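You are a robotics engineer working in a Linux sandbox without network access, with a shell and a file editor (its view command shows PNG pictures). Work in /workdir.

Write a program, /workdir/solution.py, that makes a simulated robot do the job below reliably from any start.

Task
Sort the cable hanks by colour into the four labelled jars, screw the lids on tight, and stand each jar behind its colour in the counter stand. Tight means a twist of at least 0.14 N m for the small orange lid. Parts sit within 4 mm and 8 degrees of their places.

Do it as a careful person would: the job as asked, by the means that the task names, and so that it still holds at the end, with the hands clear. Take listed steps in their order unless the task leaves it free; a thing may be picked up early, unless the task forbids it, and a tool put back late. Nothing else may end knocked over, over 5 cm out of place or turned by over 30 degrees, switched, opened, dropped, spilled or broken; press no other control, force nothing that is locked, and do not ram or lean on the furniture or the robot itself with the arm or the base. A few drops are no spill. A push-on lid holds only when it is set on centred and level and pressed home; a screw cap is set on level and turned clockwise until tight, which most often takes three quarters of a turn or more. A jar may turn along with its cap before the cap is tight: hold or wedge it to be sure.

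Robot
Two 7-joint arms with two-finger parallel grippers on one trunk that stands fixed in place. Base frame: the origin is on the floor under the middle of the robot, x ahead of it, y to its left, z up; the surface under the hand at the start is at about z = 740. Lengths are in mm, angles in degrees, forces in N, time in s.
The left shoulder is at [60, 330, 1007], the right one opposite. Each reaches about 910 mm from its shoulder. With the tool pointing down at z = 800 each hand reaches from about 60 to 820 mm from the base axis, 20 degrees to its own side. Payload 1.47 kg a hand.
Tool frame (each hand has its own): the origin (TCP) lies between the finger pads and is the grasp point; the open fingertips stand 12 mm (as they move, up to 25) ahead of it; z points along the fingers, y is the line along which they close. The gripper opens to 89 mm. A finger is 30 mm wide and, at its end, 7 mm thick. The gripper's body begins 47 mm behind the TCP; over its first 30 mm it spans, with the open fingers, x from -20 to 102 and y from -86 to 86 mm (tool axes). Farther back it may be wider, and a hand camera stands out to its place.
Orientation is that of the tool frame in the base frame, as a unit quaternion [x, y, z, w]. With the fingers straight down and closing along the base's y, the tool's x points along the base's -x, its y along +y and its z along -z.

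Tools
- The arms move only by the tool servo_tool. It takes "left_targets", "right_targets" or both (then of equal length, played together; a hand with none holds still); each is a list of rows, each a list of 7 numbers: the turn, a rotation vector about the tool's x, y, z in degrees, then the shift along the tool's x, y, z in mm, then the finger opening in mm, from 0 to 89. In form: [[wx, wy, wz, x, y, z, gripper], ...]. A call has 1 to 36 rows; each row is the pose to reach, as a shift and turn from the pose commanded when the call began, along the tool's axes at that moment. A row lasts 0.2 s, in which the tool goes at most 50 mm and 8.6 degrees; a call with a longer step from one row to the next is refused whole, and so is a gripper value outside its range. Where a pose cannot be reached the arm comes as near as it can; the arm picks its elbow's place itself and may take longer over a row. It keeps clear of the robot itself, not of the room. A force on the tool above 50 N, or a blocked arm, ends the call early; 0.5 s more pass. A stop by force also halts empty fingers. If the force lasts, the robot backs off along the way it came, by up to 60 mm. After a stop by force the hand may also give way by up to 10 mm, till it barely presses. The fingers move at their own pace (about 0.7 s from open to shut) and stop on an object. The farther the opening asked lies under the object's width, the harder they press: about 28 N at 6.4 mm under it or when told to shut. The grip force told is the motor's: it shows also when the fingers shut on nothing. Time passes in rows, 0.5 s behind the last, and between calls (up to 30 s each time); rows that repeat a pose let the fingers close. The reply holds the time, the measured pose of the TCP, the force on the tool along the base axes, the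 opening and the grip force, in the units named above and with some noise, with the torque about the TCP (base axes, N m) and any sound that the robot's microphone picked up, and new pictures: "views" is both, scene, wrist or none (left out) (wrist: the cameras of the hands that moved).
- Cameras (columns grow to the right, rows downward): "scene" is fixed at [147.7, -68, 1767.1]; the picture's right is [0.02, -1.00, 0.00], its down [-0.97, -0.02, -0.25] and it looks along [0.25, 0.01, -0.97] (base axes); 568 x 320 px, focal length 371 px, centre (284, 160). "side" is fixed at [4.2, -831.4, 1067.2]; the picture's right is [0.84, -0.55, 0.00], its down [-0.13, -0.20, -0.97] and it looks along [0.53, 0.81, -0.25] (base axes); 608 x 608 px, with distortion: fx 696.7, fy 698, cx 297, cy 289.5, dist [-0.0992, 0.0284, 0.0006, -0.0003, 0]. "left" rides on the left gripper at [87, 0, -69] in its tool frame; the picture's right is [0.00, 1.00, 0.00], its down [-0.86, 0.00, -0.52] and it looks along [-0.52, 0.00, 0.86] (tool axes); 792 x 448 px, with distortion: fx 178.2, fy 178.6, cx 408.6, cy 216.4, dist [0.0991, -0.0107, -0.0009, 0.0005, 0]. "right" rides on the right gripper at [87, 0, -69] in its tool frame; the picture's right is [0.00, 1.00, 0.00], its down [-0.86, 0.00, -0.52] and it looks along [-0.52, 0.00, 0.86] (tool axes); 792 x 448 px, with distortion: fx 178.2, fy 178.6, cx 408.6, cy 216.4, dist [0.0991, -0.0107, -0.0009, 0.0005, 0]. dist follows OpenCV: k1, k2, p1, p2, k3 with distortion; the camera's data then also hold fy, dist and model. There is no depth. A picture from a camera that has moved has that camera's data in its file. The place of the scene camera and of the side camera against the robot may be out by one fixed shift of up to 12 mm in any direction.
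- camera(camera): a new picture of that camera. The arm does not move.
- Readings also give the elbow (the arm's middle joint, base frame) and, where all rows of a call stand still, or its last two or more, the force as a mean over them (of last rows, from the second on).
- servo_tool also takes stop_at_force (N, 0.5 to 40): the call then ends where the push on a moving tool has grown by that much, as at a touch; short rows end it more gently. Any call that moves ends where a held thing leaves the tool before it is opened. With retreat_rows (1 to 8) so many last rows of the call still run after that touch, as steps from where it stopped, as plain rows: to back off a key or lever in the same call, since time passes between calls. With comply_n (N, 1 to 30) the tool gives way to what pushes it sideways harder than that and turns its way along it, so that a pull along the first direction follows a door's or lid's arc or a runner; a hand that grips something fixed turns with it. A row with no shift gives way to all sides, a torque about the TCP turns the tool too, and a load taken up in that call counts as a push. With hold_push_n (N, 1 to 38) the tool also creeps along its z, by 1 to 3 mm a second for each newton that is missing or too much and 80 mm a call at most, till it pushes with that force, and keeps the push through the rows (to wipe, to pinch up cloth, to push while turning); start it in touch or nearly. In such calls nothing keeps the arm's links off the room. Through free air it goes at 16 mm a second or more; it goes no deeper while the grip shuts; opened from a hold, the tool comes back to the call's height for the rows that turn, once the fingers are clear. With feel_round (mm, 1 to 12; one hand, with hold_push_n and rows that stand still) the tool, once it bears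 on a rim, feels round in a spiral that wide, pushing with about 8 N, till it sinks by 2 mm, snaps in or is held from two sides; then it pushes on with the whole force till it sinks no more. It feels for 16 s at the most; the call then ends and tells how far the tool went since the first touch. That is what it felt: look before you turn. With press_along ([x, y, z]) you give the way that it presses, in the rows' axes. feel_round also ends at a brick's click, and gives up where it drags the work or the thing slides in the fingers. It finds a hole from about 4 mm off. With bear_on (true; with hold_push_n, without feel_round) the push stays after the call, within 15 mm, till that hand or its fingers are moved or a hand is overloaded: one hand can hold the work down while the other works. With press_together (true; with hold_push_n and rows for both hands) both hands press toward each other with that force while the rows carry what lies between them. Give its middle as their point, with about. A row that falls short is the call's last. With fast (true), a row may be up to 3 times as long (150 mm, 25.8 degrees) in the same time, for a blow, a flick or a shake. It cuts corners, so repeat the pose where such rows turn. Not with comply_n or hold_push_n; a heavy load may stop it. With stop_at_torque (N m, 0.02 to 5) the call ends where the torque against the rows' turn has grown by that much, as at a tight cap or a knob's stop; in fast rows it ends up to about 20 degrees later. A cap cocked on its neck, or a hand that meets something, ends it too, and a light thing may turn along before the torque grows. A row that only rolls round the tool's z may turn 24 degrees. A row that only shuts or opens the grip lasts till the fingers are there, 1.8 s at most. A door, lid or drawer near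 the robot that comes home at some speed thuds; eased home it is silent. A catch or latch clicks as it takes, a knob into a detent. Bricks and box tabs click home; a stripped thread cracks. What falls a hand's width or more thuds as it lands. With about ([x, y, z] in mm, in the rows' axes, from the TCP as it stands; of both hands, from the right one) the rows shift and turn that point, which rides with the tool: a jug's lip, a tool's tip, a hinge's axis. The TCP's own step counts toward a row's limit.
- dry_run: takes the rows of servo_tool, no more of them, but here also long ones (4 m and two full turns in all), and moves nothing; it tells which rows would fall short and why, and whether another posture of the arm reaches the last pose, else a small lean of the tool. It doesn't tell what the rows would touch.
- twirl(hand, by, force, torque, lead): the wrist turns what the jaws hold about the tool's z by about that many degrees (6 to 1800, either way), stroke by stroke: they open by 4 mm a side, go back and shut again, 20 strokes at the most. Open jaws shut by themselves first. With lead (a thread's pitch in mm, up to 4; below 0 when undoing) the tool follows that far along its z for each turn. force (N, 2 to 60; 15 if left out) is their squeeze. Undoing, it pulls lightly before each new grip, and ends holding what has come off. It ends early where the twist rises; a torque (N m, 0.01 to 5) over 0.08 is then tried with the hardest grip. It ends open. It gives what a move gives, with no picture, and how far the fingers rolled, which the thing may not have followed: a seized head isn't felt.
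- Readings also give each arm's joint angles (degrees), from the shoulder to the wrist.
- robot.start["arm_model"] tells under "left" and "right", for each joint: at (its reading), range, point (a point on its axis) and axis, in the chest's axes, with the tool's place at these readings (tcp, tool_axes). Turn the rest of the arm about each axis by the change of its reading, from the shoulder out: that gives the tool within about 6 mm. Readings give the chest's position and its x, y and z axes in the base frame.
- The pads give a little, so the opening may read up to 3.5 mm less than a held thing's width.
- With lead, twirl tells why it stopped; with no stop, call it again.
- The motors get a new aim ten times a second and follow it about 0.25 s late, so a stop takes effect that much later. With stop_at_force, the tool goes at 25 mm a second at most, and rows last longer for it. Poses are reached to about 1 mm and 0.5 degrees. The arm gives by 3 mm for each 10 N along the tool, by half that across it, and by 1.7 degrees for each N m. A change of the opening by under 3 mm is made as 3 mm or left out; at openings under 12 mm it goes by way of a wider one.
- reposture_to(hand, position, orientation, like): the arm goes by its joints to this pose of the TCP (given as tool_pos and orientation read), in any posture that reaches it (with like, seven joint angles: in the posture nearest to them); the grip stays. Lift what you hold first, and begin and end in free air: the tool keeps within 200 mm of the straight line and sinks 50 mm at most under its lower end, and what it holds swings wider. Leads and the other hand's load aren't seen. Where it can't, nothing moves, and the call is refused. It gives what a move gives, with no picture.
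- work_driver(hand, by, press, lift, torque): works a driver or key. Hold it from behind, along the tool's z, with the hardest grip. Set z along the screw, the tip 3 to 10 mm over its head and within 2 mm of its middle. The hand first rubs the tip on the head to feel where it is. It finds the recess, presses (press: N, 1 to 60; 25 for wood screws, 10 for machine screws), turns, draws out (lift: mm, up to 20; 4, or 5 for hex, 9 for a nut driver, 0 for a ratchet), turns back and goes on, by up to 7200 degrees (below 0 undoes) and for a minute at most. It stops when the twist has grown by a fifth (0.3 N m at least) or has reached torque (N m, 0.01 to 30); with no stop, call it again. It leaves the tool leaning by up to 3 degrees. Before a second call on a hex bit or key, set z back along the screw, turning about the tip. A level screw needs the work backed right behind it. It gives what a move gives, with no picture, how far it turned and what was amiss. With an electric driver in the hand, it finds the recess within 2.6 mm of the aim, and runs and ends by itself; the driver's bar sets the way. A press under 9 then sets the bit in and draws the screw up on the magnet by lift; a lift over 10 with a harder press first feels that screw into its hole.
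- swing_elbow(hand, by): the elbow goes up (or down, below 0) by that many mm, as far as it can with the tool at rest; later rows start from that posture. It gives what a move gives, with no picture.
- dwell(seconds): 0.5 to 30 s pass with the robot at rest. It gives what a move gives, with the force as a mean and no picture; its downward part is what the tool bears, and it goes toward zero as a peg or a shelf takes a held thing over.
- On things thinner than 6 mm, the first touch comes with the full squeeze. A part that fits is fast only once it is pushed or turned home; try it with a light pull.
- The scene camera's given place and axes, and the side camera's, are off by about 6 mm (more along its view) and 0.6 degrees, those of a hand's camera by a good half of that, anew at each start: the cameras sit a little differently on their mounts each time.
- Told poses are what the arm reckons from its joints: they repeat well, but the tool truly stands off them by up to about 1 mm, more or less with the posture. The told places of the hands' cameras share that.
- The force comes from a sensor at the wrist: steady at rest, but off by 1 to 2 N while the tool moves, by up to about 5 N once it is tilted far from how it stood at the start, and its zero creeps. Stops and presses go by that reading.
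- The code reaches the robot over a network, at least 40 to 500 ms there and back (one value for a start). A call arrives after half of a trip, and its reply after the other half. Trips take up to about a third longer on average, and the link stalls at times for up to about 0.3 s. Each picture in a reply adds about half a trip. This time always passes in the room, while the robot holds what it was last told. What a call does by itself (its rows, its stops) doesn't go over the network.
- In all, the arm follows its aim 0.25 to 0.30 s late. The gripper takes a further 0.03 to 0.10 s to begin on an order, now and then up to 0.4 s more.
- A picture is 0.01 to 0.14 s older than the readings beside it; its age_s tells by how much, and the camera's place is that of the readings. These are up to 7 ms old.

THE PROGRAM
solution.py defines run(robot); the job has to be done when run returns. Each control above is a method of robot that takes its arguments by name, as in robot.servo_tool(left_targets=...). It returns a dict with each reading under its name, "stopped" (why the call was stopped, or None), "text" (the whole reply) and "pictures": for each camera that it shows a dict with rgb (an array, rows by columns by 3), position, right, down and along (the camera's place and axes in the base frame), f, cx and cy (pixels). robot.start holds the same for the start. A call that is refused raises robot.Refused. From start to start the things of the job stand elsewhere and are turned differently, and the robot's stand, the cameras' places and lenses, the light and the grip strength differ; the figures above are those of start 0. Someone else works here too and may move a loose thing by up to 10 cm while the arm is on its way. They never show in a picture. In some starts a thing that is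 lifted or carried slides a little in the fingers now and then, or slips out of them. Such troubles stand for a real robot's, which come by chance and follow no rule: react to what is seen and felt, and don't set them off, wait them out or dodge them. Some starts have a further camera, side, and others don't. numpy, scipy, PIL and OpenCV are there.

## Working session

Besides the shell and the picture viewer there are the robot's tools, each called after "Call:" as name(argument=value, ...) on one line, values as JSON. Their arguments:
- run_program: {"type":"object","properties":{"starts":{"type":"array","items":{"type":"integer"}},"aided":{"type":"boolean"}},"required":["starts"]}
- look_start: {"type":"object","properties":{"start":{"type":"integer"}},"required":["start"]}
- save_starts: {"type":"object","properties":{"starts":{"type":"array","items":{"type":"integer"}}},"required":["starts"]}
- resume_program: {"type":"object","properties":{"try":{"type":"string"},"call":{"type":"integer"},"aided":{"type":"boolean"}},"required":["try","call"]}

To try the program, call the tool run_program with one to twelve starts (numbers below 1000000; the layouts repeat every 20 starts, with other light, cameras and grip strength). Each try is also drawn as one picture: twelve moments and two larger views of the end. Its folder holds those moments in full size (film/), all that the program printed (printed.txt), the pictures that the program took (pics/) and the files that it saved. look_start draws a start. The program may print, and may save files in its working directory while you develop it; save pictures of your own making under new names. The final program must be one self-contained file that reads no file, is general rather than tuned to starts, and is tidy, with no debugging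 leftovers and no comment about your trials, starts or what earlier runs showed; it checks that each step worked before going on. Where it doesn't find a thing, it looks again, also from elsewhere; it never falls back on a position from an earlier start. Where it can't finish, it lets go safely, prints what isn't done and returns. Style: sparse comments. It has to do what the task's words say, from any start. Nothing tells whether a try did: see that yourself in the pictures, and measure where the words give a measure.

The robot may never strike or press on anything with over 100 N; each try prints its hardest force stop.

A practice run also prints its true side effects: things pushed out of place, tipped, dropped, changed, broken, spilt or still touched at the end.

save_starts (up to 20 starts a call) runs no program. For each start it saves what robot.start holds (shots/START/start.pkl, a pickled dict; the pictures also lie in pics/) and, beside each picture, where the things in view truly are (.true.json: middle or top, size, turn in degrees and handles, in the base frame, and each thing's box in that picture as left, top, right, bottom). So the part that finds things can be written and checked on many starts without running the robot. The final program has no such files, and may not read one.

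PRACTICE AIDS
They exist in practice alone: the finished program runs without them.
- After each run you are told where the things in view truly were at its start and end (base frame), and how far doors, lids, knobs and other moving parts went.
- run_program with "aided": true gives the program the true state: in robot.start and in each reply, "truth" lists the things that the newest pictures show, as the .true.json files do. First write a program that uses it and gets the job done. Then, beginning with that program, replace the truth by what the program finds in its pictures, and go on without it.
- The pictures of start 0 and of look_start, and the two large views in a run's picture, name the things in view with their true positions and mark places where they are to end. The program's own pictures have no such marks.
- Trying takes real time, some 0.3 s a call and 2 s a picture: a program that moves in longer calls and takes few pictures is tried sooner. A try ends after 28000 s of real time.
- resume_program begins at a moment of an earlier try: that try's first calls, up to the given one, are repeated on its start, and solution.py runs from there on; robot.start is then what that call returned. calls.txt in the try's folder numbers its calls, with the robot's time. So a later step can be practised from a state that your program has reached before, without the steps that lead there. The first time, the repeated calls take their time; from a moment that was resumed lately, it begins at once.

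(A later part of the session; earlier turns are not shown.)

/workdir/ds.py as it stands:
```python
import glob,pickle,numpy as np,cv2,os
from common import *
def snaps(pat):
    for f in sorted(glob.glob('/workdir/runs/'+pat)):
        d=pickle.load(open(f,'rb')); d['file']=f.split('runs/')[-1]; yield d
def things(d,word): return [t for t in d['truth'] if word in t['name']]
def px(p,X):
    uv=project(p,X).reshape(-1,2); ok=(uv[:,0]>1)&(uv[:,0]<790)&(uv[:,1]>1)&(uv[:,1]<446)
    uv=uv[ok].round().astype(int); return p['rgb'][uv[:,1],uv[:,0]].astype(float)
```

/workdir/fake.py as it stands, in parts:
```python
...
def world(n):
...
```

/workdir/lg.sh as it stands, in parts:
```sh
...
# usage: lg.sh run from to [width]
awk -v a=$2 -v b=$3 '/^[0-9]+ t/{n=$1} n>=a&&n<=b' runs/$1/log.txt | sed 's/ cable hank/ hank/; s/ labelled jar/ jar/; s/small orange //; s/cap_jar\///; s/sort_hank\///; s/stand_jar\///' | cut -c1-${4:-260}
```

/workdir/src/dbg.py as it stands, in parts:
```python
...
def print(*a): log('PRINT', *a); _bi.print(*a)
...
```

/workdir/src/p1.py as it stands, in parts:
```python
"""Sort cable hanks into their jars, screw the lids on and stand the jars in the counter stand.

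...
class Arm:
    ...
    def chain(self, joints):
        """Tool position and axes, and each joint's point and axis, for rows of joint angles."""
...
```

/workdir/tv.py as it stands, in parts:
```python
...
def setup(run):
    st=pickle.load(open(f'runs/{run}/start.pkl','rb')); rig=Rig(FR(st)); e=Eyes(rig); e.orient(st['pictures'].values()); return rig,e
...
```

```bash
cd /workdir; grep -n -E "HOLD|screw" runs/012_start220/log.txt | head -5 | cut -c1-200; n=$(grep -n -E "HOLD" runs/012_start220/log.txt | head -1 | cut -d: -f1); sed -n "$n,+150p" runs/012_start220/log.txt | sed 's/ cable hank/ hank/; s/ labelled jar/ jar/; s/small orange //; s/cap_jar\///; s/ q \[[^]]*\]//' | grep -v hank | cut -c1-220
```

```text
434:   HOLD 5.2s green left 43.88427060313982
477:333 t721.2 cap_jar/screw/fingers r [463.7 -90.1 902.5 88.7 0.0] q [-14 6 46 123 -6 53 -54] F [0.2 0.1 0.9] T [-0.02 0.02 0.03] w 68.7 
478:334 t722.8 cap_jar/screw r [463.7 -90.1 902.5 88.7 0.0] q [-14 6 46 123 -6 53 -54] F [0.3 0.1 0.9] T [-0.03 0.04 0.02] w 68.7 
479:335 t723.6 cap_jar/screw/go r [463.8 -91.2 897.7 89.2 0.0] q [-14 6 46 124 -6 52 -54] F [-0.1 0.1 0.7] T [-0.04 -0.03 0.01] w 68.7 
480:336 t724.9 cap_jar/screw/feel r [463.7 -91.2 897.7 89.2 0.0] q [-14 6 46 124 -6 52 -54] F [-0.1 0.1 0.7] T [-0.03 -0.03 0.02] w 68.7 
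   HOLD 5.2s green left 43.88427060313982
305 t679.2 take_lid/go r [328.2 -200.2 874.3 120.2 0.1] F [0.0 0.3 0.7] T [-0.06 -0.02 0.02] w 76.5 
306 t0.0 PIC take_lid-see_lid r
   SEE lid [328.5 -200.2 762.8] axis [-0.1 -0.3] err [0.5 -0.2 -1.2] true tilt 0
307 t680.5 take_lid/grasp/go r [329.0 -200.2 804.0 120.1 0.1] F [0.2 0.1 1.1] T [-0.03 0.01 0.02] w 76.5 
308 t682.6 take_lid/grasp/go r [328.4 -200.2 772.0 119.8 -0.1] F [0.1 0.6 0.6] T [-0.09 0.01 0.02] w 76.5 
309 t684.4 take_lid/grasp/fingers r [328.3 -200.1 771.8 119.9 -0.1] F [0.0 0.0 0.9] T [-0.01 -0.01 0.02] w 58.5 
310 t686.1 take_lid/go r [327.6 -200.2 987.8 119.7 -0.1] F [0.0 0.3 0.7] T [-0.06 0.00 0.02] w 58.5 
      > lid [328.0 -200.0 973.0] yaw -180.0 tilt 0 rel [0 0 15]
311 t690.6 rest/go r [330.3 -474.6 1038.1 0.1 0.0] F [-0.2 0.4 0.5] T [-0.08 -0.03 0.01] w 58.5 
      > lid [331.0 -474.0 1024.0] yaw 60.0 tilt 0 rel [1 -1 14]
312 t694.2 hold_jar/go l [424.0 -129.1 1002.2 44.0 14.9] F [-0.6 0.9 -0.6] T [-0.12 -0.10 -0.02] w 80.1 
313 t0.0 PIC hold_jar-see_jar l
   SEE jar green [464.4 -89.4] err [0.4 0.6]
314 t697.5 hold_jar/go l [461.1 -93.3 918.7 43.7 80.1] F [-2.0 1.4 -3.5] T [0.32 -0.42 -0.33] w 80.1 
315 t699.6 hold_jar/go l [459.4 -93.7 815.5 43.7 80.1] F [-2.1 1.5 -3.5] T [0.33 -0.44 -0.35] w 80.1 
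316 t701.4 hold_jar/fingers l [459.4 -93.7 815.5 44.1 80.1] F [-2.3 1.6 -3.6] T [0.34 -0.46 -0.36] w 53.7 
317 t704.7 seat_lid/go r [464.0 -165.5 1003.8 88.9 0.0] F [0.0 0.1 0.7] T [-0.02 -0.01 0.02] w 58.5 
      > lid [464.0 -165.0 989.0] yaw 149.0 tilt 0 rel [0 -0 15]
318 t0.0 PIC seat_lid-see_jar r
   SEE jar green [464.2 -90.1] err [1.2 -0.1]
319 t706.4 seat_lid/level_load/go r [463.9 -90.1 947.5 88.7 0.0] F [-0.2 0.3 0.7] T [-0.06 -0.03 0.02] w 58.5 
      > lid [464.0 -90.0 933.0] yaw 149.0 tilt 0 rel [0 0 14]
320 t0.0 PIC level_load-see_lid r
   SEE lid [465.5 -90.7 938.2] axis [0.4 -0.1] err [0.4 -0.7 -2.8] true tilt 0
321 t707.7 insert/settle/go r [463.3 -89.7 917.6 88.7 0.0] F [-0.1 0.3 0.8] T [-0.06 -0.03 0.02] w 58.5 
      > lid [463.0 -89.0 903.0] yaw 149.0 tilt 0 rel [1 -0 15]
322 t708.6 insert/settle/go r [462.1 -89.6 916.8 89.2 0.0] F [-0.1 0.2 0.8] T [-0.05 -0.03 0.02] w 58.5 
323 t709.9 seat_lid/insert/feel r [462.2 -89.6 916.9 89.2 0.0] F [0.0 0.3 0.8] T [-0.06 -0.01 0.02] w 58.5 
324 t711.3 seat_lid/insert/go r [463.3 -89.2 910.9 89.2 0.0] F [0.0 0.1 1.2] T [-0.05 -0.02 0.02] w 58.5 ["stopped in row 4 (right hand): the force on the tool changed by as much as was asked; the commanded pose now lies
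      > lid [463.0 -89.0 896.0] yaw 149.0 tilt 0 rel [0 -0 15]
325 t712.6 seat_lid/insert/feel r [463.6 -89.0 910.7 89.2 -0.1] F [-0.7 -0.1 4.4] T [-0.14 -0.06 -0.01] w 58.5 
326 t713.5 seat_lid/insert/go r [462.5 -89.5 914.5 89.2 -0.0] F [-0.1 0.1 0.7] T [-0.05 -0.03 0.02] w 58.5 
      > lid [463.0 -89.0 900.0] yaw 149.0 tilt 0 rel [1 1 14]
327 t714.4 insert/settle/go r [463.8 -90.3 917.9 88.7 0.0] F [-0.1 0.0 0.8] T [-0.03 -0.03 0.01] w 58.5 
      > lid [464.0 -90.0 903.0] yaw 149.0 tilt 0 rel [0 0 15]
328 t715.7 seat_lid/insert/feel r [463.6 -90.1 917.8 88.7 0.0] F [0.0 0.4 0.7] T [-0.09 -0.01 0.02] w 58.5 
329 t717.9 seat_lid/insert/go r [463.6 -90.2 902.5 88.7 0.0] F [0.0 0.4 1.1] T [-0.05 -0.02 0.01] w 58.5 ["stopped in row 7 (right hand): the force on the tool changed by as much as was asked; the commanded pose now lies
      > lid [464.0 -90.0 888.0] yaw 149.0 tilt 0 rel [0 0 14]
330 t719.0 seat_lid/insert/go r [463.6 -90.1 902.5 88.7 0.0] F [0.0 0.3 1.2] T [-0.04 -0.02 0.01] w 58.5 ["stopped in row 2 (right hand): the force on the tool changed by as much as was asked; the commanded pose now lies
331 t720.1 seat_lid/let_go/fingers r [463.6 -90.1 902.4 88.7 0.0] F [0.1 0.0 1.0] T [-0.02 0.01 0.02] w 71.7 
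332 t0.0 PIC seat_lid-see_lid r
   SEE lid [464.2 -90.6 893.1] axis [-0.3 0.1] err [0.2 -0.6 -2.9] true tilt 0
333 t721.2 screw/fingers r [463.7 -90.1 902.5 88.7 0.0] F [0.2 0.1 0.9] T [-0.02 0.02 0.03] w 68.7 
334 t722.8 screw r [463.7 -90.1 902.5 88.7 0.0] F [0.3 0.1 0.9] T [-0.03 0.04 0.02] w 68.7 
335 t723.6 screw/go r [463.8 -91.2 897.7 89.2 0.0] F [-0.1 0.1 0.7] T [-0.04 -0.03 0.01] w 68.7 
336 t724.9 screw/feel r [463.7 -91.2 897.7 89.2 0.0] F [-0.1 0.1 0.7] T [-0.03 -0.03 0.02] w 68.7 
337 t726.6 screw/fingers r [463.7 -91.2 897.9 89.2 0.0] F [-0.1 0.1 0.8] T [-0.03 -0.03 0.02] w 58.5 
338 t727.9 screw/feel r [463.7 -91.2 897.9 89.2 0.0] F [0.0 0.0 0.9] T [-0.02 -0.02 0.01] w 58.5 
339 t730.5 screw/twist r [463.0 -89.9 896.6 -1.0 -0.3] F [-2.5 1.2 3.5] T [-0.06 0.18 0.03] w 58.5 
340 t731.8 screw/twist/feel r [463.1 -89.9 896.5 -1.0 -0.2] F [-3.7 0.1 4.5] T [-0.09 0.14 0.03] w 58.5 
341 t733.7 screw/fingers r [462.6 -89.8 896.6 -1.1 -0.2] F [0.1 0.0 0.7] T [-0.02 0.01 0.02] w 69.3 
342 t735.3 screw r [464.2 -90.8 896.1 89.4 0.1] F [-0.1 0.0 0.9] T [-0.01 -0.02 0.03] w 69.3 
343 t736.2 screw/go r [464.1 -90.6 898.6 88.7 -0.0] F [0.2 -0.1 0.9] T [0.00 0.02 0.02] w 69.3 
344 t737.5 screw/feel r [463.9 -90.4 898.5 88.7 -0.0] F [0.1 0.2 0.9] T [-0.05 0.01 0.02] w 69.3 
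345 t739.1 screw/fingers r [463.7 -90.2 898.7 88.9 -0.0] F [-0.4 -0.1 3.1] T [-0.04 0.05 0.02] w 58.5 
346 t740.4 screw/feel r [463.7 -90.2 898.7 88.9 -0.0] F [-0.4 -0.2 3.2] T [-0.01 0.04 0.01] w 58.5 
347 t743.2 screw/twist r [463.3 -90.0 897.5 -1.4 -0.0] F [-2.8 1.2 5.0] T [0.03 0.16 0.05] w 58.5 
348 t744.5 screw/twist/feel r [463.6 -90.0 897.6 -1.5 -0.0] F [-2.0 1.7 4.2] T [0.02 0.18 0.04] w 58.5 
349 t746.0 screw/fingers r [463.3 -90.0 897.4 -1.5 -0.1] F [0.0 -0.1 1.0] T [0.00 -0.01 0.02] w 68.4 
350 t747.5 screw r [463.7 -90.5 896.9 89.2 0.0] F [0.0 0.1 1.0] T [-0.03 0.00 0.02] w 68.4 
351 t748.3 screw/go r [464.0 -90.6 897.7 88.9 0.0] F [0.0 0.1 0.9] T [-0.03 0.00 0.02] w 68.4 
352 t749.6 screw/feel r [464.0 -90.6 897.6 88.9 0.0] F [-0.1 0.1 0.8] T [-0.02 -0.02 0.02] w 68.4 
353 t751.2 screw/fingers r [464.1 -90.5 897.8 88.9 -0.0] F [-0.9 0.0 0.7] T [-0.03 -0.03 0.00] w 58.5 
354 t752.5 screw/feel r [464.1 -90.5 897.8 88.9 -0.0] F [-0.8 -0.2 0.9] T [-0.01 -0.01 0.01] w 58.5 
355 t755.2 screw/twist r [463.8 -90.0 896.9 -1.3 -0.2] F [-2.8 1.3 3.6] T [0.01 0.21 0.05] w 58.5 
356 t756.5 screw/twist/feel r [463.6 -90.2 896.8 -1.3 -0.1] F [-3.0 1.2 3.9] T [0.03 0.19 0.04] w 58.5 
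357 t758.0 screw/fingers r [463.5 -90.1 896.8 -1.4 -0.1] F [0.2 0.0 0.8] T [-0.02 0.02 0.02] w 68.4 
358 t759.5 screw r [464.7 -90.9 895.8 89.4 -0.1] F [0.1 0.1 0.7] T [-0.02 0.01 0.01] w 68.4 
359 t760.4 screw/go r [463.8 -89.7 897.7 88.5 -0.1] F [0.0 0.2 0.8] T [-0.04 0.00 0.02] w 68.4 
360 t761.6 screw/feel r [463.8 -89.6 897.8 88.5 -0.1] F [-0.1 0.1 0.9] T [-0.04 -0.03 0.02] w 68.4 
361 t763.3 screw/fingers r [463.8 -89.6 897.9 88.5 -0.1] F [-0.2 -0.1 1.0] T [-0.02 -0.03 0.02] w 58.5 
362 t764.6 screw/feel r [463.8 -89.6 897.9 88.5 -0.1] F [0.0 0.1 1.0] T [-0.05 -0.01 0.02] w 58.5 
363 t767.2 screw/twist r [463.7 -89.7 897.0 -1.3 -0.2] F [0.3 0.5 1.1] T [-0.05 -0.01 0.02] w 58.5 
364 t768.5 screw/twist/feel r [463.7 -89.7 897.0 -1.3 -0.2] F [0.0 0.3 0.7] T [-0.05 -0.02 0.00] w 58.5 
365 t769.6 screw/fingers r [463.7 -89.7 897.0 -1.7 -0.2] F [0.0 0.1 0.7] T [-0.03 0.00 0.02] w 68.4 
366 t771.1 screw r [463.1 -89.6 896.4 89.5 -0.1] F [0.0 -0.1 1.0] T [-0.01 -0.01 0.03] w 68.4 
367 t772.0 screw/go r [464.6 -90.2 897.8 88.5 0.2] F [0.2 0.2 1.0] T [-0.05 0.02 0.02] w 68.4 
368 t773.3 screw/feel r [464.5 -90.1 897.9 88.5 0.2] F [0.0 0.3 1.0] T [-0.06 -0.02 0.02] w 68.4 
369 t775.1 screw/fingers r [464.1 -89.9 898.0 88.5 0.3] F [-0.4 0.3 1.0] T [-0.05 -0.01 0.02] w 58.5 
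370 t776.4 screw/feel r [464.1 -89.9 898.0 88.5 0.3] F [-0.5 0.3 1.2] T [-0.07 -0.01 0.02] w 58.5 
371 t778.9 screw/twist r [463.6 -89.9 897.3 16.6 0.2] F [0.2 1.3 1.4] T [-0.11 0.02 -0.11] w 58.5 ['stopped in row 10 (right hand): the torque grew by the amount asked; the commanded pose is now the measured one']
372 t780.2 screw/twist/feel r [463.6 -89.8 897.3 16.7 0.2] F [-0.3 0.7 1.1] T [-0.10 -0.01 -0.11] w 58.5 
373 t781.4 screw/fingers r [463.6 -89.8 897.2 17.1 0.2] F [0.0 0.5 1.0] T [-0.08 -0.01 0.02] w 68.4 
374 t782.8 screw r [464.8 -90.2 897.3 89.0 -0.3] F [0.6 0.4 1.0] T [-0.06 0.05 0.02] w 68.4 
375 t783.7 screw/go r [463.3 -89.9 898.3 88.4 0.2] F [0.1 0.2 0.9] T [-0.05 0.00 0.02] w 68.4 
376 t785.0 screw/feel r [463.3 -89.8 898.3 88.4 0.2] F [0.1 0.2 0.8] T [-0.04 0.00 0.01] w 68.4 
377 t786.6 screw/fingers r [463.2 -89.7 898.6 88.4 0.2] F [2.3 -0.4 3.2] T [-0.05 -0.03 0.02] w 58.5 
378 t787.9 screw/feel r [463.2 -89.7 898.6 88.4 0.2] F [2.4 -0.4 3.6] T [-0.05 -0.04 0.02] w 58.5 
379 t788.9 screw/twist r [463.0 -89.6 898.7 85.8 0.3] F [1.1 0.3 2.0] T [0.03 -0.06 -0.15] w 58.5 ['stopped in row 2 (right hand): the torque grew by the amount asked; the commanded pose is now the measured one']
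380 t790.2 screw/twist/feel r [463.2 -89.6 898.7 85.7 0.3] F [0.2 0.5 1.1] T [-0.03 -0.01 -0.12] w 58.5 
381 t791.3 screw/fingers r [463.1 -89.7 898.5 86.1 0.3] F [0.0 0.2 0.6] T [-0.04 0.00 0.02] w 69.3 
382 t792.8 screw r [463.1 -89.7 898.5 88.6 0.2] F [0.1 0.1 0.8] T [-0.02 0.01 0.02] w 69.3 
383 t793.7 screw/go r [464.2 -90.0 898.2 89.0 0.2] F [0.1 0.1 0.8] T [-0.03 0.00 0.02] w 69.3 
384 t795.0 screw/feel r [464.1 -89.9 898.2 89.0 0.2] F [0.1 0.1 0.9] T [-0.03 0.01 0.02] w 69.3 
385 t796.6 screw/fingers r [464.4 -89.6 898.4 89.0 0.2] F [-2.7 -0.2 3.4] T [-0.05 0.10 0.00] w 58.8 
386 t797.9 screw/feel r [464.4 -89.5 898.4 89.0 0.2] F [-2.9 -0.2 3.3] T [-0.04 0.07 0.00] w 58.8 
387 t798.8 screw/twist r [464.1 -89.5 898.4 87.7 0.2] F [-0.5 0.6 1.2] T [-0.03 -0.01 -0.16] w 58.8 ['stopped in row 2 (right hand): the torque grew by the amount asked; the commanded pose is now the measured one']
388 t800.1 screw/twist/feel r [464.0 -89.5 898.4 87.6 0.2] F [-0.4 0.5 0.7] T [-0.05 -0.03 -0.07] w 58.8 
389 t801.2 screw/fingers r [464.0 -89.5 898.4 87.6 0.2] F [-0.1 0.0 0.8] T [-0.02 -0.03 0.02] w 68.7 
390 t802.7 screw r [464.0 -89.5 898.4 89.1 0.2] F [-0.1 0.4 0.7] T [-0.07 -0.02 0.02] w 68.7 
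391 t803.6 screw/go r [464.0 -89.5 898.4 89.1 0.2] F [0.0 0.4 0.8] T [-0.07 -0.01 0.02] w 68.7 
392 t804.9 screw/feel r [464.0 -89.5 898.4 89.1 0.2] F [-0.2 0.3 0.7] T [-0.05 -0.04 0.02] w 68.7 
393 t806.9 screw/fingers r [464.1 -89.1 898.7 89.1 0.0] F [-0.7 0.0 3.4] T [-0.06 -0.03 0.02] w 58.8 
394 t808.2 screw/feel r [464.1 -89.1 898.7 89.1 0.0] F [-0.5 -0.1 3.4] T [-0.04 -0.01 0.01] w 58.8 
395 t809.1 screw/twist r [464.0 -89.1 898.8 88.4 0.0] F [0.4 0.8 1.2] T [-0.02 -0.02 -0.14] w 58.8 ['stopped in row 2 (right hand): the torque grew by the amount asked; the commanded pose is now the measured one']
396 t810.4 screw/twist/feel r [464.0 -89.1 898.8 88.3 0.0] F [-0.1 0.6 1.3] T [-0.05 0.00 -0.15] w 58.8 
397 t811.5 screw/fingers r [463.9 -89.1 898.7 88.7 -0.0] F [0.0 0.3 0.8] T [-0.06 -0.01 0.01] w 68.7 
398 t813.0 screw r [463.9 -89.1 898.7 88.7 -0.0] F [0.0 0.2 0.9] T [-0.04 -0.01 0.02] w 68.7 
399 t813.9 screw/go r [463.8 -90.5 897.5 88.7 -0.0] F [0.1 0.2 0.7] T [-0.04 0.00 0.02] w 68.7 
400 t815.2 screw/feel r [463.9 -90.4 897.6 88.7 -0.0] F [0.2 0.2 0.8] T [-0.04 0.01 0.02] w 68.7 
401 t816.8 screw/fingers r [464.0 -90.4 897.8 89.1 0.0] F [0.1 0.1 1.1] T [-0.05 -0.01 0.03] w 58.8 
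402 t818.1 screw/feel r [464.0 -90.4 897.8 89.1 0.0] F [0.2 0.1 0.9] T [-0.05 0.00 0.03] w 58.8 
403 t819.1 screw/twist r [463.9 -90.3 897.8 87.4 0.0] F [0.2 0.7 1.1] T [-0.04 0.00 -0.18] w 58.8 ['stopped in row 2 (right hand): the torque grew by the amount asked; the commanded pose is now the measured one']
404 t820.4 screw/twist/feel r [463.9 -90.2 897.8 87.4 0.0] F [0.3 0.8 0.7] T [-0.02 0.01 -0.15] w 58.8 
405 t821.5 screw/fingers r [463.8 -90.3 897.6 87.7 0.0] F [0.1 0.3 0.8] T [-0.05 0.00 0.02] w 68.7 
406 t823.0 screw r [463.8 -90.2 897.6 88.7 0.0] F [0.3 0.3 1.0] T [-0.07 0.04 0.01] w 68.7 
407 t823.9 screw/go r [463.8 -90.2 897.7 88.9 0.0] F [0.1 0.4 0.6] T [-0.08 0.01 0.02] w 68.7 
408 t825.1 screw/feel r [463.8 -90.2 897.7 88.9 0.0] F [0.1 0.3 0.7] T [-0.05 0.00 0.02] w 68.7 
409 t826.8 screw/fingers r [463.7 -90.3 898.1 89.0 0.0] F [0.1 0.1 0.9] T [-0.05 -0.02 0.03] w 58.8 
410 t828.1 screw/feel r [463.7 -90.3 898.1 89.0 0.0] F [0.4 0.2 0.9] T [-0.08 0.01 0.03] w 58.8 
411 t829.0 screw/twist r [463.7 -90.2 898.1 88.2 0.0] F [0.3 1.3 1.3] T [-0.14 0.05 -0.18] w 58.8 ['stopped in row 2 (right hand): the torque grew by the amount asked; the commanded pose is now the measured one']
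412 t830.3 screw/twist/feel r [463.7 -90.2 898.1 88.2 0.0] F [-0.6 0.3 1.4] T [-0.07 0.01 -0.13] w 58.8 
413 t831.5 screw/fingers r [463.7 -90.2 898.2 88.9 0.0] F [0.2 0.4 0.7] T [-0.07 0.01 0.02] w 68.7 
414 t833.0 screw r [463.7 -90.2 898.2 88.9 0.0] F [0.1 0.5 0.7] T [-0.08 0.01 0.02] w 68.7 
415 t833.9 screw/go r [463.7 -90.2 898.2 88.9 0.0] F [0.3 0.7 0.7] T [-0.11 0.03 0.02] w 68.7 
416 t835.2 screw/feel r [463.7 -90.2 898.2 88.9 0.0] F [0.3 0.6 0.7] T [-0.10 0.03 0.02] w 68.7 
417 t837.0 screw/fingers r [463.8 -90.2 898.3 88.9 0.0] F [0.4 0.5 0.8] T [-0.10 0.05 0.02] w 58.8 
418 t838.3 screw/feel r [463.8 -90.2 898.3 88.9 0.0] F [0.2 0.3 0.9] T [-0.07 0.02 0.02] w 58.8 
419 t839.2 screw/twist r [463.7 -90.1 898.3 88.1 0.0] F [0.8 1.2 1.1] T [-0.03 0.09 -0.15] w 58.8 ['stopped in row 2 (right hand): the torque grew by the amount asked; the commanded pose is now the measured one']
420 t840.5 screw/twist/feel r [463.7 -90.1 898.3 88.1 0.0] F [-0.5 0.1 0.6] T [0.02 -0.02 -0.19] w 58.8 
421 t841.6 screw/fingers r [463.7 -90.1 898.3 88.1 0.0] F [0.3 0.1 0.7] T [-0.03 0.03 0.02] w 68.7 
422 t843.1 screw r [463.7 -90.1 898.3 89.0 0.0] F [0.2 0.1 0.8] T [-0.02 0.03 0.02] w 68.7 
423 t844.0 screw/go r [463.7 -90.1 898.3 89.0 0.0] F [-0.1 0.1 0.6] T [-0.03 -0.02 0.02] w 68.7 
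424 t845.2 screw/feel r [463.7 -90.1 898.3 89.0 0.0] F [0.3 0.4 0.7] T [-0.07 0.03 0.03] w 68.7 
425 t846.9 screw/fingers r [463.7 -90.2 899.0 88.9 -0.1] F [0.2 -0.1 3.2] T [-0.05 0.06 0.01] w 58.8 
426 t848.2 screw/feel r [463.8 -90.2 899.0 88.9 -0.1] F [0.2 0.0 3.4] T [-0.06 0.06 0.02] w 58.8 
427 t849.1 screw/twist r [463.6 -90.2 899.1 87.5 0.0] F [0.6 0.8 1.0] T [0.00 -0.01 -0.17] w 58.8 ['stopped in row 2 (right hand): the torque grew by the amount asked; the commanded pose is now the measured one']
428 t850.4 screw/twist/feel r [463.7 -90.2 899.1 87.5 0.0] F [-0.5 0.1 1.1] T [0.00 -0.06 -0.21] w 58.8 
429 t851.5 screw/fingers r [463.7 -90.2 899.1 88.1 0.0] F [0.1 0.1 0.7] T [-0.03 0.01 0.03] w 68.7 
430 t853.0 screw r [463.7 -90.2 899.1 88.5 -0.1] F [0.3 0.4 0.8] T [-0.06 0.02 0.02] w 68.7 
431 t853.8 screw/go r [462.4 -89.8 898.1 89.0 0.0] F [0.3 0.1 0.5] T [-0.04 0.04 0.02] w 68.7 
432 t855.1 screw/feel r [462.5 -89.9 898.2 89.0 0.0] F [0.1 0.1 0.8] T [-0.04 0.01 0.02] w 68.7 
433 t856.7 screw/fingers r [463.2 -90.0 898.7 88.9 0.0] F [1.8 -0.5 3.3] T [-0.06 -0.06 0.03] w 58.8 
434 t858.0 screw/feel r [463.2 -89.9 898.7 88.9 0.0] F [2.0 -0.3 3.3] T [-0.07 -0.06 0.03] w 58.8 
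435 t858.9 screw/twist r [463.1 -89.9 898.8 88.1 0.0] F [0.5 0.5 1.6] T [0.01 -0.08 -0.22] w 58.8 ['stopped in row 2 (right hand): the torque grew by the amount asked; the commanded pose is now the measured one']
436 t860.2 screw/twist/feel r [463.2 -89.9 898.8 88.1 0.0] F [0.6 1.0 0.9] T [0.02 0.02 -0.17] w 58.8 
437 t861.3 screw/fingers r [463.1 -89.9 898.7 88.5 0.0] F [0.3 0.1 0.9] T [-0.03 0.03 0.03] w 68.7 
438 t862.8 screw r [463.2 -89.9 898.7 89.0 0.1] F [0.4 0.3 0.9] T [-0.05 0.04 0.03] w 68.7 
439 t863.7 screw/go r [463.0 -89.9 897.5 89.0 0.0] F [0.3 0.2 0.8] T [-0.04 0.04 0.02] w 68.7 
440 t865.0 screw/feel r [463.1 -89.9 897.6 89.0 0.1] F [0.4 0.2 0.7] T [-0.04 0.05 0.03] w 68.7 
```

```bash
cd /workdir; grep -n -E "screw" runs/011_start212/log.txt | sed 's/ q \[[^]]*\]//' | cut -c1-200 | sed -n 1,60p; grep -n -A28 "def screw" src_v1/p3.py
```

```text
165:148 t264.7 cap_jar/screw/fingers r [572.6 -110.1 901.3 70.3 0.3] F [-0.1 -0.2 0.4] T [0.01 -0.01 0.01] w 68.4 
166:149 t265.6 cap_jar/screw/go r [572.7 -110.5 897.8 70.5 -0.2] F [-0.1 -0.2 0.2] T [0.02 -0.01 0.01] w 68.4 
167:150 t267.4 cap_jar/screw/fingers r [572.6 -110.4 898.0 70.3 -0.2] F [-0.1 -0.3 0.6] T [0.03 -0.02 0.01] w 58.3 
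168:151 t269.4 cap_jar/screw/twist r [572.9 -109.1 897.0 -19.5 -0.5] F [-1.1 -0.1 3.6] T [0.36 -0.03 0.04] w 58.3 
169:152 t270.6 cap_jar/screw/fingers r [572.5 -110.2 895.0 -19.6 -0.3] F [0.1 -0.2 0.5] T [0.01 0.03 0.00] w 69.1 
170:153 t273.8 cap_jar/screw/go r [573.0 -109.7 897.8 70.5 -0.1] F [0.0 -0.3 0.2] T [0.04 0.00 0.00] w 69.1 
171:154 t275.5 cap_jar/screw/fingers r [572.7 -109.9 898.0 70.5 -0.1] F [-0.1 -0.2 0.4] T [-0.02 0.02 0.01] w 58.3 
172:155 t277.5 cap_jar/screw/twist r [573.2 -109.7 897.0 -19.6 -0.1] F [-1.3 -0.5 3.5] T [0.00 0.08 0.03] w 58.3 
173:156 t278.7 cap_jar/screw/fingers r [573.2 -109.8 895.4 -19.6 0.0] F [0.0 0.1 0.6] T [-0.04 0.01 0.00] w 69.1 
174:157 t281.9 cap_jar/screw/go r [572.6 -110.4 897.7 70.8 -0.0] F [0.1 -0.3 0.4] T [0.03 0.02 0.00] w 69.1 
175:158 t283.6 cap_jar/screw/fingers r [572.7 -110.3 897.9 70.7 0.1] F [0.1 -0.3 0.5] T [0.04 0.01 0.00] w 58.3 
176:159 t285.6 cap_jar/screw/twist r [572.8 -109.8 897.1 -19.6 -0.1] F [-0.4 0.1 3.0] T [0.08 0.03 0.02] w 58.3 
177:160 t286.8 cap_jar/screw/fingers r [572.2 -110.7 894.8 -19.6 0.0] F [0.0 -0.3 0.4] T [0.03 0.01 0.01] w 68.4 
178:161 t290.0 cap_jar/screw/go r [573.2 -109.8 898.0 70.6 0.1] F [0.1 0.0 0.5] T [0.00 0.02 0.01] w 68.4 
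179:162 t291.7 cap_jar/screw/fingers r [573.2 -109.6 898.3 70.5 0.1] F [0.0 0.0 0.4] T [0.00 0.00 0.01] w 58.3 
181:163 t293.7 cap_jar/screw/twist r [573.3 -109.5 897.3 -19.8 -0.1] F [-0.6 -0.7 2.2] T [-0.02 0.04 0.02] w 58.3 
182:164 t294.8 cap_jar/screw/fingers r [573.3 -109.4 896.3 -19.8 0.0] F [0.0 0.0 0.4] T [-0.01 0.00 0.01] w 68.4 
183:165 t298.2 cap_jar/screw/go r [572.7 -110.1 897.4 70.5 0.1] F [0.1 -0.2 0.3] T [0.02 0.02 0.01] w 68.4 
184:166 t299.9 cap_jar/screw/fingers r [572.8 -110.2 897.6 70.5 0.1] F [-0.1 -0.1 0.3] T [0.00 -0.04 0.00] w 58.3 
185:167 t301.9 cap_jar/screw/twist r [572.8 -109.9 896.8 -3.7 -0.1] F [-0.7 0.3 1.1] T [0.02 0.01 -0.15] w 58.3 ['stopped in row 6 (right hand): the torque grew by the amount asked; the commanded pose
186:168 t303.1 cap_jar/screw/twist r [572.9 -109.8 896.8 -8.9 0.0] F [0.1 -0.4 0.0] T [0.02 -0.02 0.21] w 58.3 
187:169 t304.3 cap_jar/screw/twist r [572.9 -109.7 896.7 -15.1 0.0] F [0.4 -0.6 0.1] T [0.05 0.05 0.24] w 58.3 
188:170 t305.4 cap_jar/screw/twist r [572.9 -109.9 896.6 -20.5 0.0] F [0.1 -0.6 0.2] T [0.02 -0.10 0.57] w 58.3 
216:198 t359.4 cap_jar/screw/fingers r [523.0 -13.5 902.2 74.2 -0.0] F [-0.2 -0.1 0.3] T [0.01 -0.02 -0.01] w 68.8 
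217:199 t360.4 cap_jar/screw/go r [523.0 -13.1 898.3 74.2 -0.1] F [-0.1 -0.5 0.4] T [0.05 -0.01 0.01] w 68.8 
218:200 t362.2 cap_jar/screw/fingers r [522.9 -13.0 898.2 74.2 -0.0] F [-0.1 -0.4 0.4] T [0.04 -0.02 0.00] w 58.8 
219:201 t364.2 cap_jar/screw/twist r [523.1 -14.1 897.2 -16.0 0.0] F [0.4 -1.4 3.9] T [-0.20 0.14 0.01] w 58.8 
221:202 t365.4 cap_jar/screw/fingers r [523.2 -13.4 895.1 -15.6 0.0] F [0.2 -0.3 0.4] T [0.03 0.04 0.00] w 68.4 
222:203 t368.5 cap_jar/screw/go r [522.2 -13.1 897.8 74.1 0.2] F [0.2 -0.1 0.5] T [-0.01 0.05 0.00] w 68.4 
223:204 t370.3 cap_jar/screw/fingers r [523.0 -12.9 898.0 74.0 0.2] F [0.0 -0.2 0.4] T [0.01 0.01 0.00] w 58.8 
224:205 t372.3 cap_jar/screw/twist r [523.8 -14.0 897.1 -16.4 0.1] F [0.6 -2.7 3.8] T [-0.13 -0.06 0.02] w 58.8 
225:206 t373.9 cap_jar/screw/fingers r [523.6 -14.2 897.1 -16.6 0.1] F [-0.2 0.0 0.4] T [0.00 -0.02 0.00] w 68.8 
226:207 t377.2 cap_jar/screw/go r [522.8 -12.3 895.5 74.8 0.3] F [-0.2 -0.2 0.3] T [0.02 -0.01 -0.01] w 68.8 
227:208 t379.0 cap_jar/screw/fingers r [522.3 -12.9 896.0 74.6 0.3] F [1.6 -1.2 0.3] T [0.01 -0.05 0.01] w 58.8 
228:209 t381.0 cap_jar/screw/twist r [523.5 -13.7 894.9 -15.4 0.1] F [1.5 -3.5 3.3] T [-0.15 -0.12 0.01] w 58.8 
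229:210 t382.6 cap_jar/screw/fingers r [523.5 -13.9 895.0 -15.4 0.1] F [0.4 -0.1 0.3] T [0.00 0.07 0.00] w 68.8 
231:211 t385.8 cap_jar/screw/go r [521.9 -12.4 895.5 74.5 0.2] F [0.0 -0.3 0.5] T [0.04 0.00 0.01] w 68.4 
232:212 t387.5 cap_jar/screw/fingers r [522.1 -12.3 896.0 74.5 0.2] F [2.4 -0.8 0.2] T [0.00 -0.05 0.01] w 58.8 
233:213 t389.5 cap_jar/screw/twist r [523.6 -14.3 895.0 -15.9 0.3] F [3.5 -3.0 2.8] T [-0.10 -0.17 0.02] w 58.8 
234:214 t391.1 cap_jar/screw/fingers r [523.6 -14.6 895.1 -16.0 0.2] F [0.0 -0.3 0.2] T [0.03 0.01 -0.01] w 68.8 
235:215 t394.5 cap_jar/screw/go r [521.6 -11.7 895.5 74.5 0.3] F [0.3 -0.6 0.3] T [0.05 0.05 -0.01] w 68.8 
236:216 t396.4 cap_jar/screw/fingers r [522.0 -12.1 897.0 74.2 0.1] F [2.4 -1.6 1.8] T [0.01 -0.11 0.00] w 58.8 
237:217 t398.5 cap_jar/screw/twist r [523.5 -13.1 896.2 -1.1 -0.0] F [0.8 -0.7 1.2] T [0.02 0.02 -0.14] w 58.8 ['stopped in row 6 (right hand): the torque grew by the amount asked; the commanded pose 
240:218 t399.7 cap_jar/screw/twist r [523.5 -13.4 896.2 -6.4 -0.1] F [0.7 -1.0 0.6] T [0.06 0.08 0.21] w 58.8 
241:219 t400.9 cap_jar/screw/twist r [523.5 -13.6 896.1 -12.4 -0.0] F [0.0 -1.4 0.5] T [0.06 -0.03 0.23] w 58.8 
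242:220 t402.1 cap_jar/screw/twist r [524.1 -13.9 896.2 -18.1 0.0] F [0.6 -2.7 0.5] T [-0.06 0.05 0.44] w 58.8 
269:248 t456.4 cap_jar/screw/fingers l [518.6 183.9 897.4 41.5 0.2] F [0.6 -0.3 0.1] T [0.05 0.07 0.01] w 69.1 
270:249 t457.5 cap_jar/screw/go l [518.7 183.9 897.4 41.5 0.2] F [0.6 -0.3 0.3] T [0.06 0.07 0.01] w 69.1 
271:250 t459.4 cap_jar/screw/fingers l [518.6 183.9 897.6 41.5 0.2] F [0.6 -0.3 0.2] T [0.05 0.07 0.01] w 58.3 
272:251 t461.4 cap_jar/screw/twist l [519.1 184.5 896.5 -48.7 0.1] F [-1.4 0.7 3.4] T [0.06 0.11 0.04] w 58.3 
273:252 t462.6 cap_jar/screw/fingers l [519.0 184.4 894.5 -48.7 0.1] F [0.3 -0.5 0.2] T [0.09 0.02 0.01] w 69.1 
274:253 t466.0 cap_jar/screw/go l [518.6 183.3 898.3 41.6 0.0] F [0.5 -0.5 0.3] T [0.09 0.06 0.01] w 69.1 
275:254 t467.8 cap_jar/screw/fingers l [518.7 183.7 898.5 41.5 0.1] F [0.4 -0.4 0.4] T [0.09 0.07 0.01] w 58.3 
276:255 t469.8 cap_jar/screw/twist l [518.9 184.4 897.3 -48.2 -0.3] F [-0.8 2.0 3.6] T [0.10 0.13 0.05] w 58.3 
277:256 t471.4 cap_jar/screw/fingers l [518.7 184.5 897.4 -48.2 -0.1] F [0.4 -0.5 -0.1] T [0.09 0.05 0.01] w 69.1 
278:257 t474.6 cap_jar/screw/go l [518.8 183.3 896.6 41.3 0.8] F [0.5 -0.3 0.1] T [0.05 0.06 0.02] w 69.1 
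279:258 t476.3 cap_jar/screw/fingers l [518.4 183.4 896.6 41.2 0.7] F [0.5 -0.7 0.0] T [0.12 0.07 0.01] w 58.3 
280:259 t478.3 cap_jar/screw/twist l [518.6 183.7 895.6 -48.7 0.2] F [-1.1 2.0 3.9] T [-0.16 0.26 0.03] w 58.3 
282:260 t479.9 cap_jar/screw/fingers l [518.5 183.5 895.7 -48.7 0.4] F [0.3 -0.4 0.1] T [0.07 0.04 0.02] w 69.1 
283:261 t483.2 cap_jar/screw/go l [518.8 183.0 895.5 41.3 0.5] F [0.4 -0.6 0.0] T [0.11 0.05 0.02] w 69.1 
247:    def screw(self, arm, colour):
248-        self.taken.pop(arm.name)
249-        start = at_height(arm.pose, self.SCREW_HEIGHT)
250-        turned = 0.0
251-        while turned < 800:
252-            arm.fingers(69)
253-            arm.go(start)
254-            arm.fingers(0)
255-            idle = arm.read('ft_torque')[2]
256-            stopped = self.twist(arm, self.STROKE, 6, hold_push_n=4, stop_at_torque=0.1)
257-            turned += start[3] - arm.pose[3]
258-            if stopped or abs(arm.read('ft_torque')[2] - idle) > 0.1:
259-                break
260-        for _ in range(8):
261-            if abs(arm.read('ft_torque')[2] - idle) > self.TIGHT:
262-                return
263-            self.twist(arm, 6, 2)
264-        raise Trouble(f'the lid of the {colour} jar does not tighten')
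265-
266-    def twist(self, arm, angle, rows, **options):
267-        angles = np.linspace(0, angle, rows + 1)[1:]
268-        return arm.servo([[0, 0, a, 0, 0, self.THREAD_PITCH * a / 360, 0] for a in angles], **options)
269-
270-    def lane(self, colour, target, lift):
271-        """Ground track and lift that take a jar to the target clear of the other things."""
272-        jar = self.world.jars[colour]
273-        vias = np.vstack([(jar + target) / 2, self.world.stand + grid(np.arange(-250, 1, 15), np.arange(-300, 301, 15))])
274-        part = np.linspace(0, 1, 25)[:, None, None]
275-        track = np.concatenate([jar + part * (vias - jar), target + part * (vias - target)])
```

```bash
cd /workdir; for r in 220 223 226 229; do echo == $r; grep -E "PRINT|HOLD" runs/012_start$r/log.txt | cut -c1-150 | head -14 ; done; head -30 runs/012_start229/log.txt | cut -c1-260
```

```text
== 220
PRINT Setback: the labels of the stand could not be read.
PRINT Setback: the labels of the stand could not be read.
PRINT Setback: the labels of the stand could not be read.
PRINT Setback: the labels of the stand could not be read.
PRINT Setback: the right arm fell short.
   HOLD 5.2s green left 43.88427060313982
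PRINT Setback: the lid of the green jar does not tighten.
   HOLD 0.4s white left -12.970077574653821
PRINT Setback: the lid of the white jar does not tighten.
   HOLD 0.6s white left -14.604521275060037
PRINT Setback: the lid of the white jar does not tighten.
   HOLD 0.6s white left -26.562157819158386
PRINT Setback: the lid of the white jar does not tighten.
   HOLD 0.6s green left 17.635856988279954
== 223
PRINT Setback: the labels of the stand could not be read.
PRINT Setback: the labels of the stand could not be read.
PRINT Setback: the labels of the stand could not be read.
PRINT Setback: the labels of the stand could not be read.
PRINT Setback: a jar is missing.
PRINT Setback: a jar is missing.
PRINT Setback: a jar is missing.
   HOLD 4.2s white left -3.237330679422662
PRINT Setback: the left arm fell short.
PRINT Setback: a jar is missing.
PRINT Setback: a jar is missing.
   HOLD 6.2s green left -19.879480039249138
PRINT Setback: the lid of the green jar does not tighten.
   HOLD 7.6s green left 2.128334997835033
== 226
PRINT Setback: the labels of the stand could not be read.
PRINT Setback: the labels of the stand could not be read.
   HOLD 0.5s white left 19.145638882759144
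PRINT Setback: the lid of the white jar does not tighten.
   HOLD 0.4s white left 17.493057221539345
PRINT Setback: the lid of the white jar does not tighten.
PRINT Setback: a jar is missing.
   HOLD 0.5s white left 5.496200487246519
PRINT Setback: the lid of the white jar does not tighten.
   HOLD 0.6s white left 17.51934628807772
PRINT Setback: the lid of the white jar does not tighten.
   HOLD 5.9s green right -19.259184091577346
PRINT Setback: the lid of the green jar does not tighten.
   HOLD 0.5s white left 5.625834726647746
== 229
PRINT Setback: stopped in row 15 (left hand): the arm was blocked (forearm on something outside); the commanded pose is now the measured one.
PRINT Setback: the labels of the stand could not be read.
PRINT Setback: the labels of the stand could not be read.
PRINT Setback: the labels of the stand could not be read.
PRINT Setback: the white hank has moved.
PRINT Setback: the blue hank has moved.
PRINT Setback: the white hank has moved.
PRINT Setback: the white hank has moved.
PRINT Setback: the white hank has moved.
PRINT Setback: the hank does not go into the white jar.
PRINT Setback: the left hand met something on its way down.
PRINT Setback: the white hank has moved.
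PRINT Setback: the pink jar has moved.
PRINT Setback: the left hand met something on its way down.
1 t0.8 find_bench/go l [485.7 84.4 1058.4 -180.0 0.0] q [19 2 11 99 -0 78 -150] F [-0.2 0.0 -0.6] T [0.01 -0.02 0.00] w 88.7 
2 t1.8 find_bench/go r [491.4 -349.9 1058.1 -180.0 -0.1] q [76 -28 -64 111 -25 83 -162] F [0.0 0.1 -0.2] T [-0.02 -0.01 0.01] w 88.7 
3 t5.8 find_bench/unwind l [329.7 286.6 1038.1 0.1 0.0] q [2 -41 5 140 3 81 6] F [0.0 0.1 0.0] T [-0.01 0.00 0.00] w 88.7 
4 t9.3 find_bench/unwind r [329.9 -533.8 1038.1 -0.2 0.1] q [-7 -31 -24 131 -12 78 -25] F [0.1 -0.2 0.0] T [0.02 0.01 0.00] w 88.7 
5 t15.0 survey/sweep/go l [536.4 25.4 1022.3 -167.6 0.2] q [26 18 8 85 -2 77 -133] F [-0.2 0.0 0.3] T [0.00 -0.03 0.00] w 88.7 
6 t0.0 PIC survey-sweep l
7 t18.5 survey/sweep/go l [536.0 25.9 1023.9 -77.2 0.2] q [33 17 -0 86 0 77 -45] F [0.1 0.0 -0.1] T [-0.01 0.02 0.00] w 88.7 
8 t0.0 PIC survey-sweep l
9 t21.6 survey/sweep/go l [535.7 26.0 1022.8 12.2 0.1] q [43 18 -12 86 4 77 42] F [0.0 -0.1 0.2] T [0.02 0.01 -0.01] w 88.7 
10 t0.0 PIC survey-sweep l
11 t25.0 survey/sweep/go l [536.0 25.8 1022.3 102.6 0.2] q [50 19 -21 85 7 78 131] F [-0.1 0.0 0.1] T [0.00 -0.02 0.00] w 88.7 
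12 t0.0 PIC survey-sweep l
13 t29.8 choose/rest/go l [330.3 287.2 1038.6 -0.2 0.3] q [47 -47 -26 139 -19 85 30] F [-0.3 -0.2 0.1] T [0.03 -0.04 0.00] w 88.7 ['the left forearm leant on something, up to 52 N', 'stopped in row 15 (left hand): the arm was blocked (forearm on something outs
PRINT Setback: stopped in row 15 (left hand): the arm was blocked (forearm on something outside); the commanded pose is now the measured one.
14 t30.6 recover/withdraw/go r [330.1 -533.9 1038.1 -0.1 0.1] q [-7 -31 -24 131 -12 78 -25] F [-0.3 -0.3 0.1] T [0.04 -0.05 0.01] w 88.7 
15 t31.5 recover/withdraw/go l [330.3 287.3 1038.7 -0.2 0.3] q [47 -47 -26 139 -19 85 30] F [-0.4 -0.1 0.1] T [0.01 -0.06 0.00] w 88.7 
16 t35.2 survey/sweep/go l [536.5 25.9 1024.4 102.3 0.0] q [48 18 -19 85 6 78 131] F [-0.5 -0.1 0.0] T [0.02 -0.07 0.00] w 88.7 
17 t0.0 PIC survey-sweep l
18 t38.4 survey/sweep/go l [535.9 26.3 1023.0 12.6 0.2] q [39 17 -8 86 2 76 44] F [-0.3 -0.1 0.1] T [0.03 -0.04 0.00] w 88.7 
19 t0.0 PIC survey-sweep l
20 t41.7 survey/sweep/go l [535.7 25.8 1023.1 -77.7 0.4] q [30 17 4 86 -1 77 -44] F [0.1 0.0 -0.1] T [0.01 0.01 0.00] w 88.7 
21 t0.0 PIC survey-sweep l
22 t44.9 survey/sweep/go l [536.2 26.6 1023.0 -167.6 -0.1] q [24 18 11 86 -4 77 -133] F [-0.1 0.3 0.0] T [-0.04 -0.01 0.00] w 88.7 
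23 t0.0 PIC survey-sweep l
24 t45.9 choose/rest/go l [536.1 26.6 1022.8 -167.5 -0.1] q [24 18 11 86 -4 77 -133] F [-0.1 0.3 0.0] T [-0.04 -0.02 -0.01] w 88.7 
25 t49.4 choose/rest/unwind l [330.2 286.2 1037.7 0.0 0.2] q [2 -41 5 140 3 81 5] F [0.2 -0.4 0.1] T [0.06 0.04 0.00] w 88.7 
26 t54.0 survey/sweep/go r [535.7 -274.0 1021.8 -128.2 0.3] q [-4 0 11 108 -0 72 135] F [-0.5 -0.2 0.3] T [0.04 -0.08 0.00] w 88.7 
27 t0.0 PIC survey-sweep r
28 t57.1 survey/sweep/go r [536.2 -274.2 1023.3 -38.5 0.0] q [-4 0 11 108 0 72 45] F [-0.5 -0.2 -0.1] T [0.04 -0.09 0.00] w 88.7 
29 t0.0 PIC survey-sweep r
```

```bash
cd /workdir; for r in 220 223 226 229; do echo == $r; grep -E "leant|blocked|REFUSED|fell short|short" runs/012_start$r/log.txt | cut -c1-420 | head -8 ; done; cat > k1.py <<'EOF'
from tv import *
rig,e=setup('012_start229'); a=rig.arms[0]
for q in ([2,-41,5,140,3,81,6],[50,19,-21,85,7,78,131],[47,-47,-26,139,-19,85,30]):
    t,R,P,A=a.chain(np.array([q],float)); print(q); print(P[0].round())
print(rig.world.stand)
EOF
python3 k1.py; grep -n "" runs/012_start229/calls.txt | sed -n 12,15p | cut -c1-400
```

```text
== 220
187 t412.8 sort_hank/put_hank/go r [407.9 52.1 986.9 -60.3 54.7] q [55 33 18 79 -49 109 135] F [-0.3 1.4 2.6] T [0.19 0.14 -0.04] w 26.4 ['right hand out of reach, approached as far as the arm can: row 7 (row 7: the arm would meet the other arm; short by 3.0 mm and 0.0 degrees)']
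PRINT Setback: the right arm fell short.
== 223
384 t970.5 cap_jar/hold_jar/go l [379.4 -188.3 990.7 -3.2 67.8] q [49 20 32 110 -88 72 123] F [1.7 -1.5 0.9] T [0.10 0.23 0.18] w 80.0 ['left hand out of reach, approached as far as the arm can: row 8 (row 8: the arm would meet the other arm; short by 4.0 mm and 5.0 degrees)']
PRINT Setback: the left arm fell short.
== 226
== 229
13 t29.8 choose/rest/go l [330.3 287.2 1038.6 -0.2 0.3] q [47 -47 -26 139 -19 85 30] F [-0.3 -0.2 0.1] T [0.03 -0.04 0.00] w 88.7 ['the left forearm leant on something, up to 52 N', 'stopped in row 15 (left hand): the arm was blocked (forearm on something outside); the commanded pose is now the measured one']
PRINT Setback: stopped in row 15 (left hand): the arm was blocked (forearm on something outside); the commanded pose is now the measured one.
8260 t10797.9 cap_jar/hold_jar/go r [540.9 92.7 992.3 -24.3 61.2] q [64 28 -7 93 -65 68 114] F [-2.8 -4.8 -0.1] T [0.32 -0.21 0.70] w 80.0 ['right hand out of reach, approached as far as the arm can: row 7 (row 7: the arm would meet the other arm; short by 4.0 mm and 4.0 degrees)']
PRINT Setback: the right arm fell short.
8261 t10798.7 recover/withdraw/go l [330.0 294.5 1038.3 -0.1 -0.0] q [2 -41 4 140 3 81 4] F [-0.6 0.7 -0.1] T [-0.09 -0.11 0.01] w 58.9 ['left hand out of reach, approached as far as the arm can: row 1 (row 1: the arm would meet the other arm; short by 5.0 mm and 0.0 degrees)']
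8317 t10924.4 cap_jar/hold_jar/go r [541.3 93.1 993.2 -24.3 61.5] q [33 32 34 92 -81 83 117] F [-3.8 -4.5 -0.9] T [0.26 -0.35 0.73] w 80.0 ['right hand out of reach, approached as far as the arm can: row 7 (row 7: the arm would meet the other arm; short by 3.0 mm and 4.0 degrees)']
PRINT Setback: the right arm fell short.
8318 t10925.2 recover/withdraw/go l [330.0 294.4 1038.0 -0.1 0.1] q [1 -42 4 140 3 81 4] F [-0.7 0.4 -0.3] T [-0.05 -0.10 0.01] w 58.9 ['left hand out of reach, approached as far as the arm can: row 1 (row 1: the arm would meet the other arm; short by 5.0 mm and 0.0 degrees)']
[2, -41, 5, 140, 3, 81, 6]
[[  60.  330. 1007.]
 [  60.  330. 1007.]
 [-132.  337. 1228.]
 [ -93.  331. 1262.]
 [ 256.  294. 1285.]
 [ 256.  294. 1285.]
 [ 331.  288. 1188.]]
[50, 19, -21, 85, 7, 78, 131]
[[  60.  330. 1007.]
 [  60.  330. 1007.]
 [ 121.  257. 1284.]
 [ 165.  234. 1268.]
 [ 469.   58. 1268.]
 [ 469.   58. 1268.]
 [ 535.   22. 1170.]]
[47, -47, -26, 139, -19, 85, 30]
[[  60.  330. 1007.]
 [  60.  330. 1007.]
 [ -86.  487. 1207.]
 [ -48.  479. 1241.]
 [ 265.  326. 1286.]
 [ 265.  326. 1286.]
 [ 331.  287. 1189.]]
[ 646. -124.]
12:12 25.1 s camera
13:13 29.8 s servo_tool
14:14 30.6 s servo_tool
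15:15 31.5 s servo_tool
```

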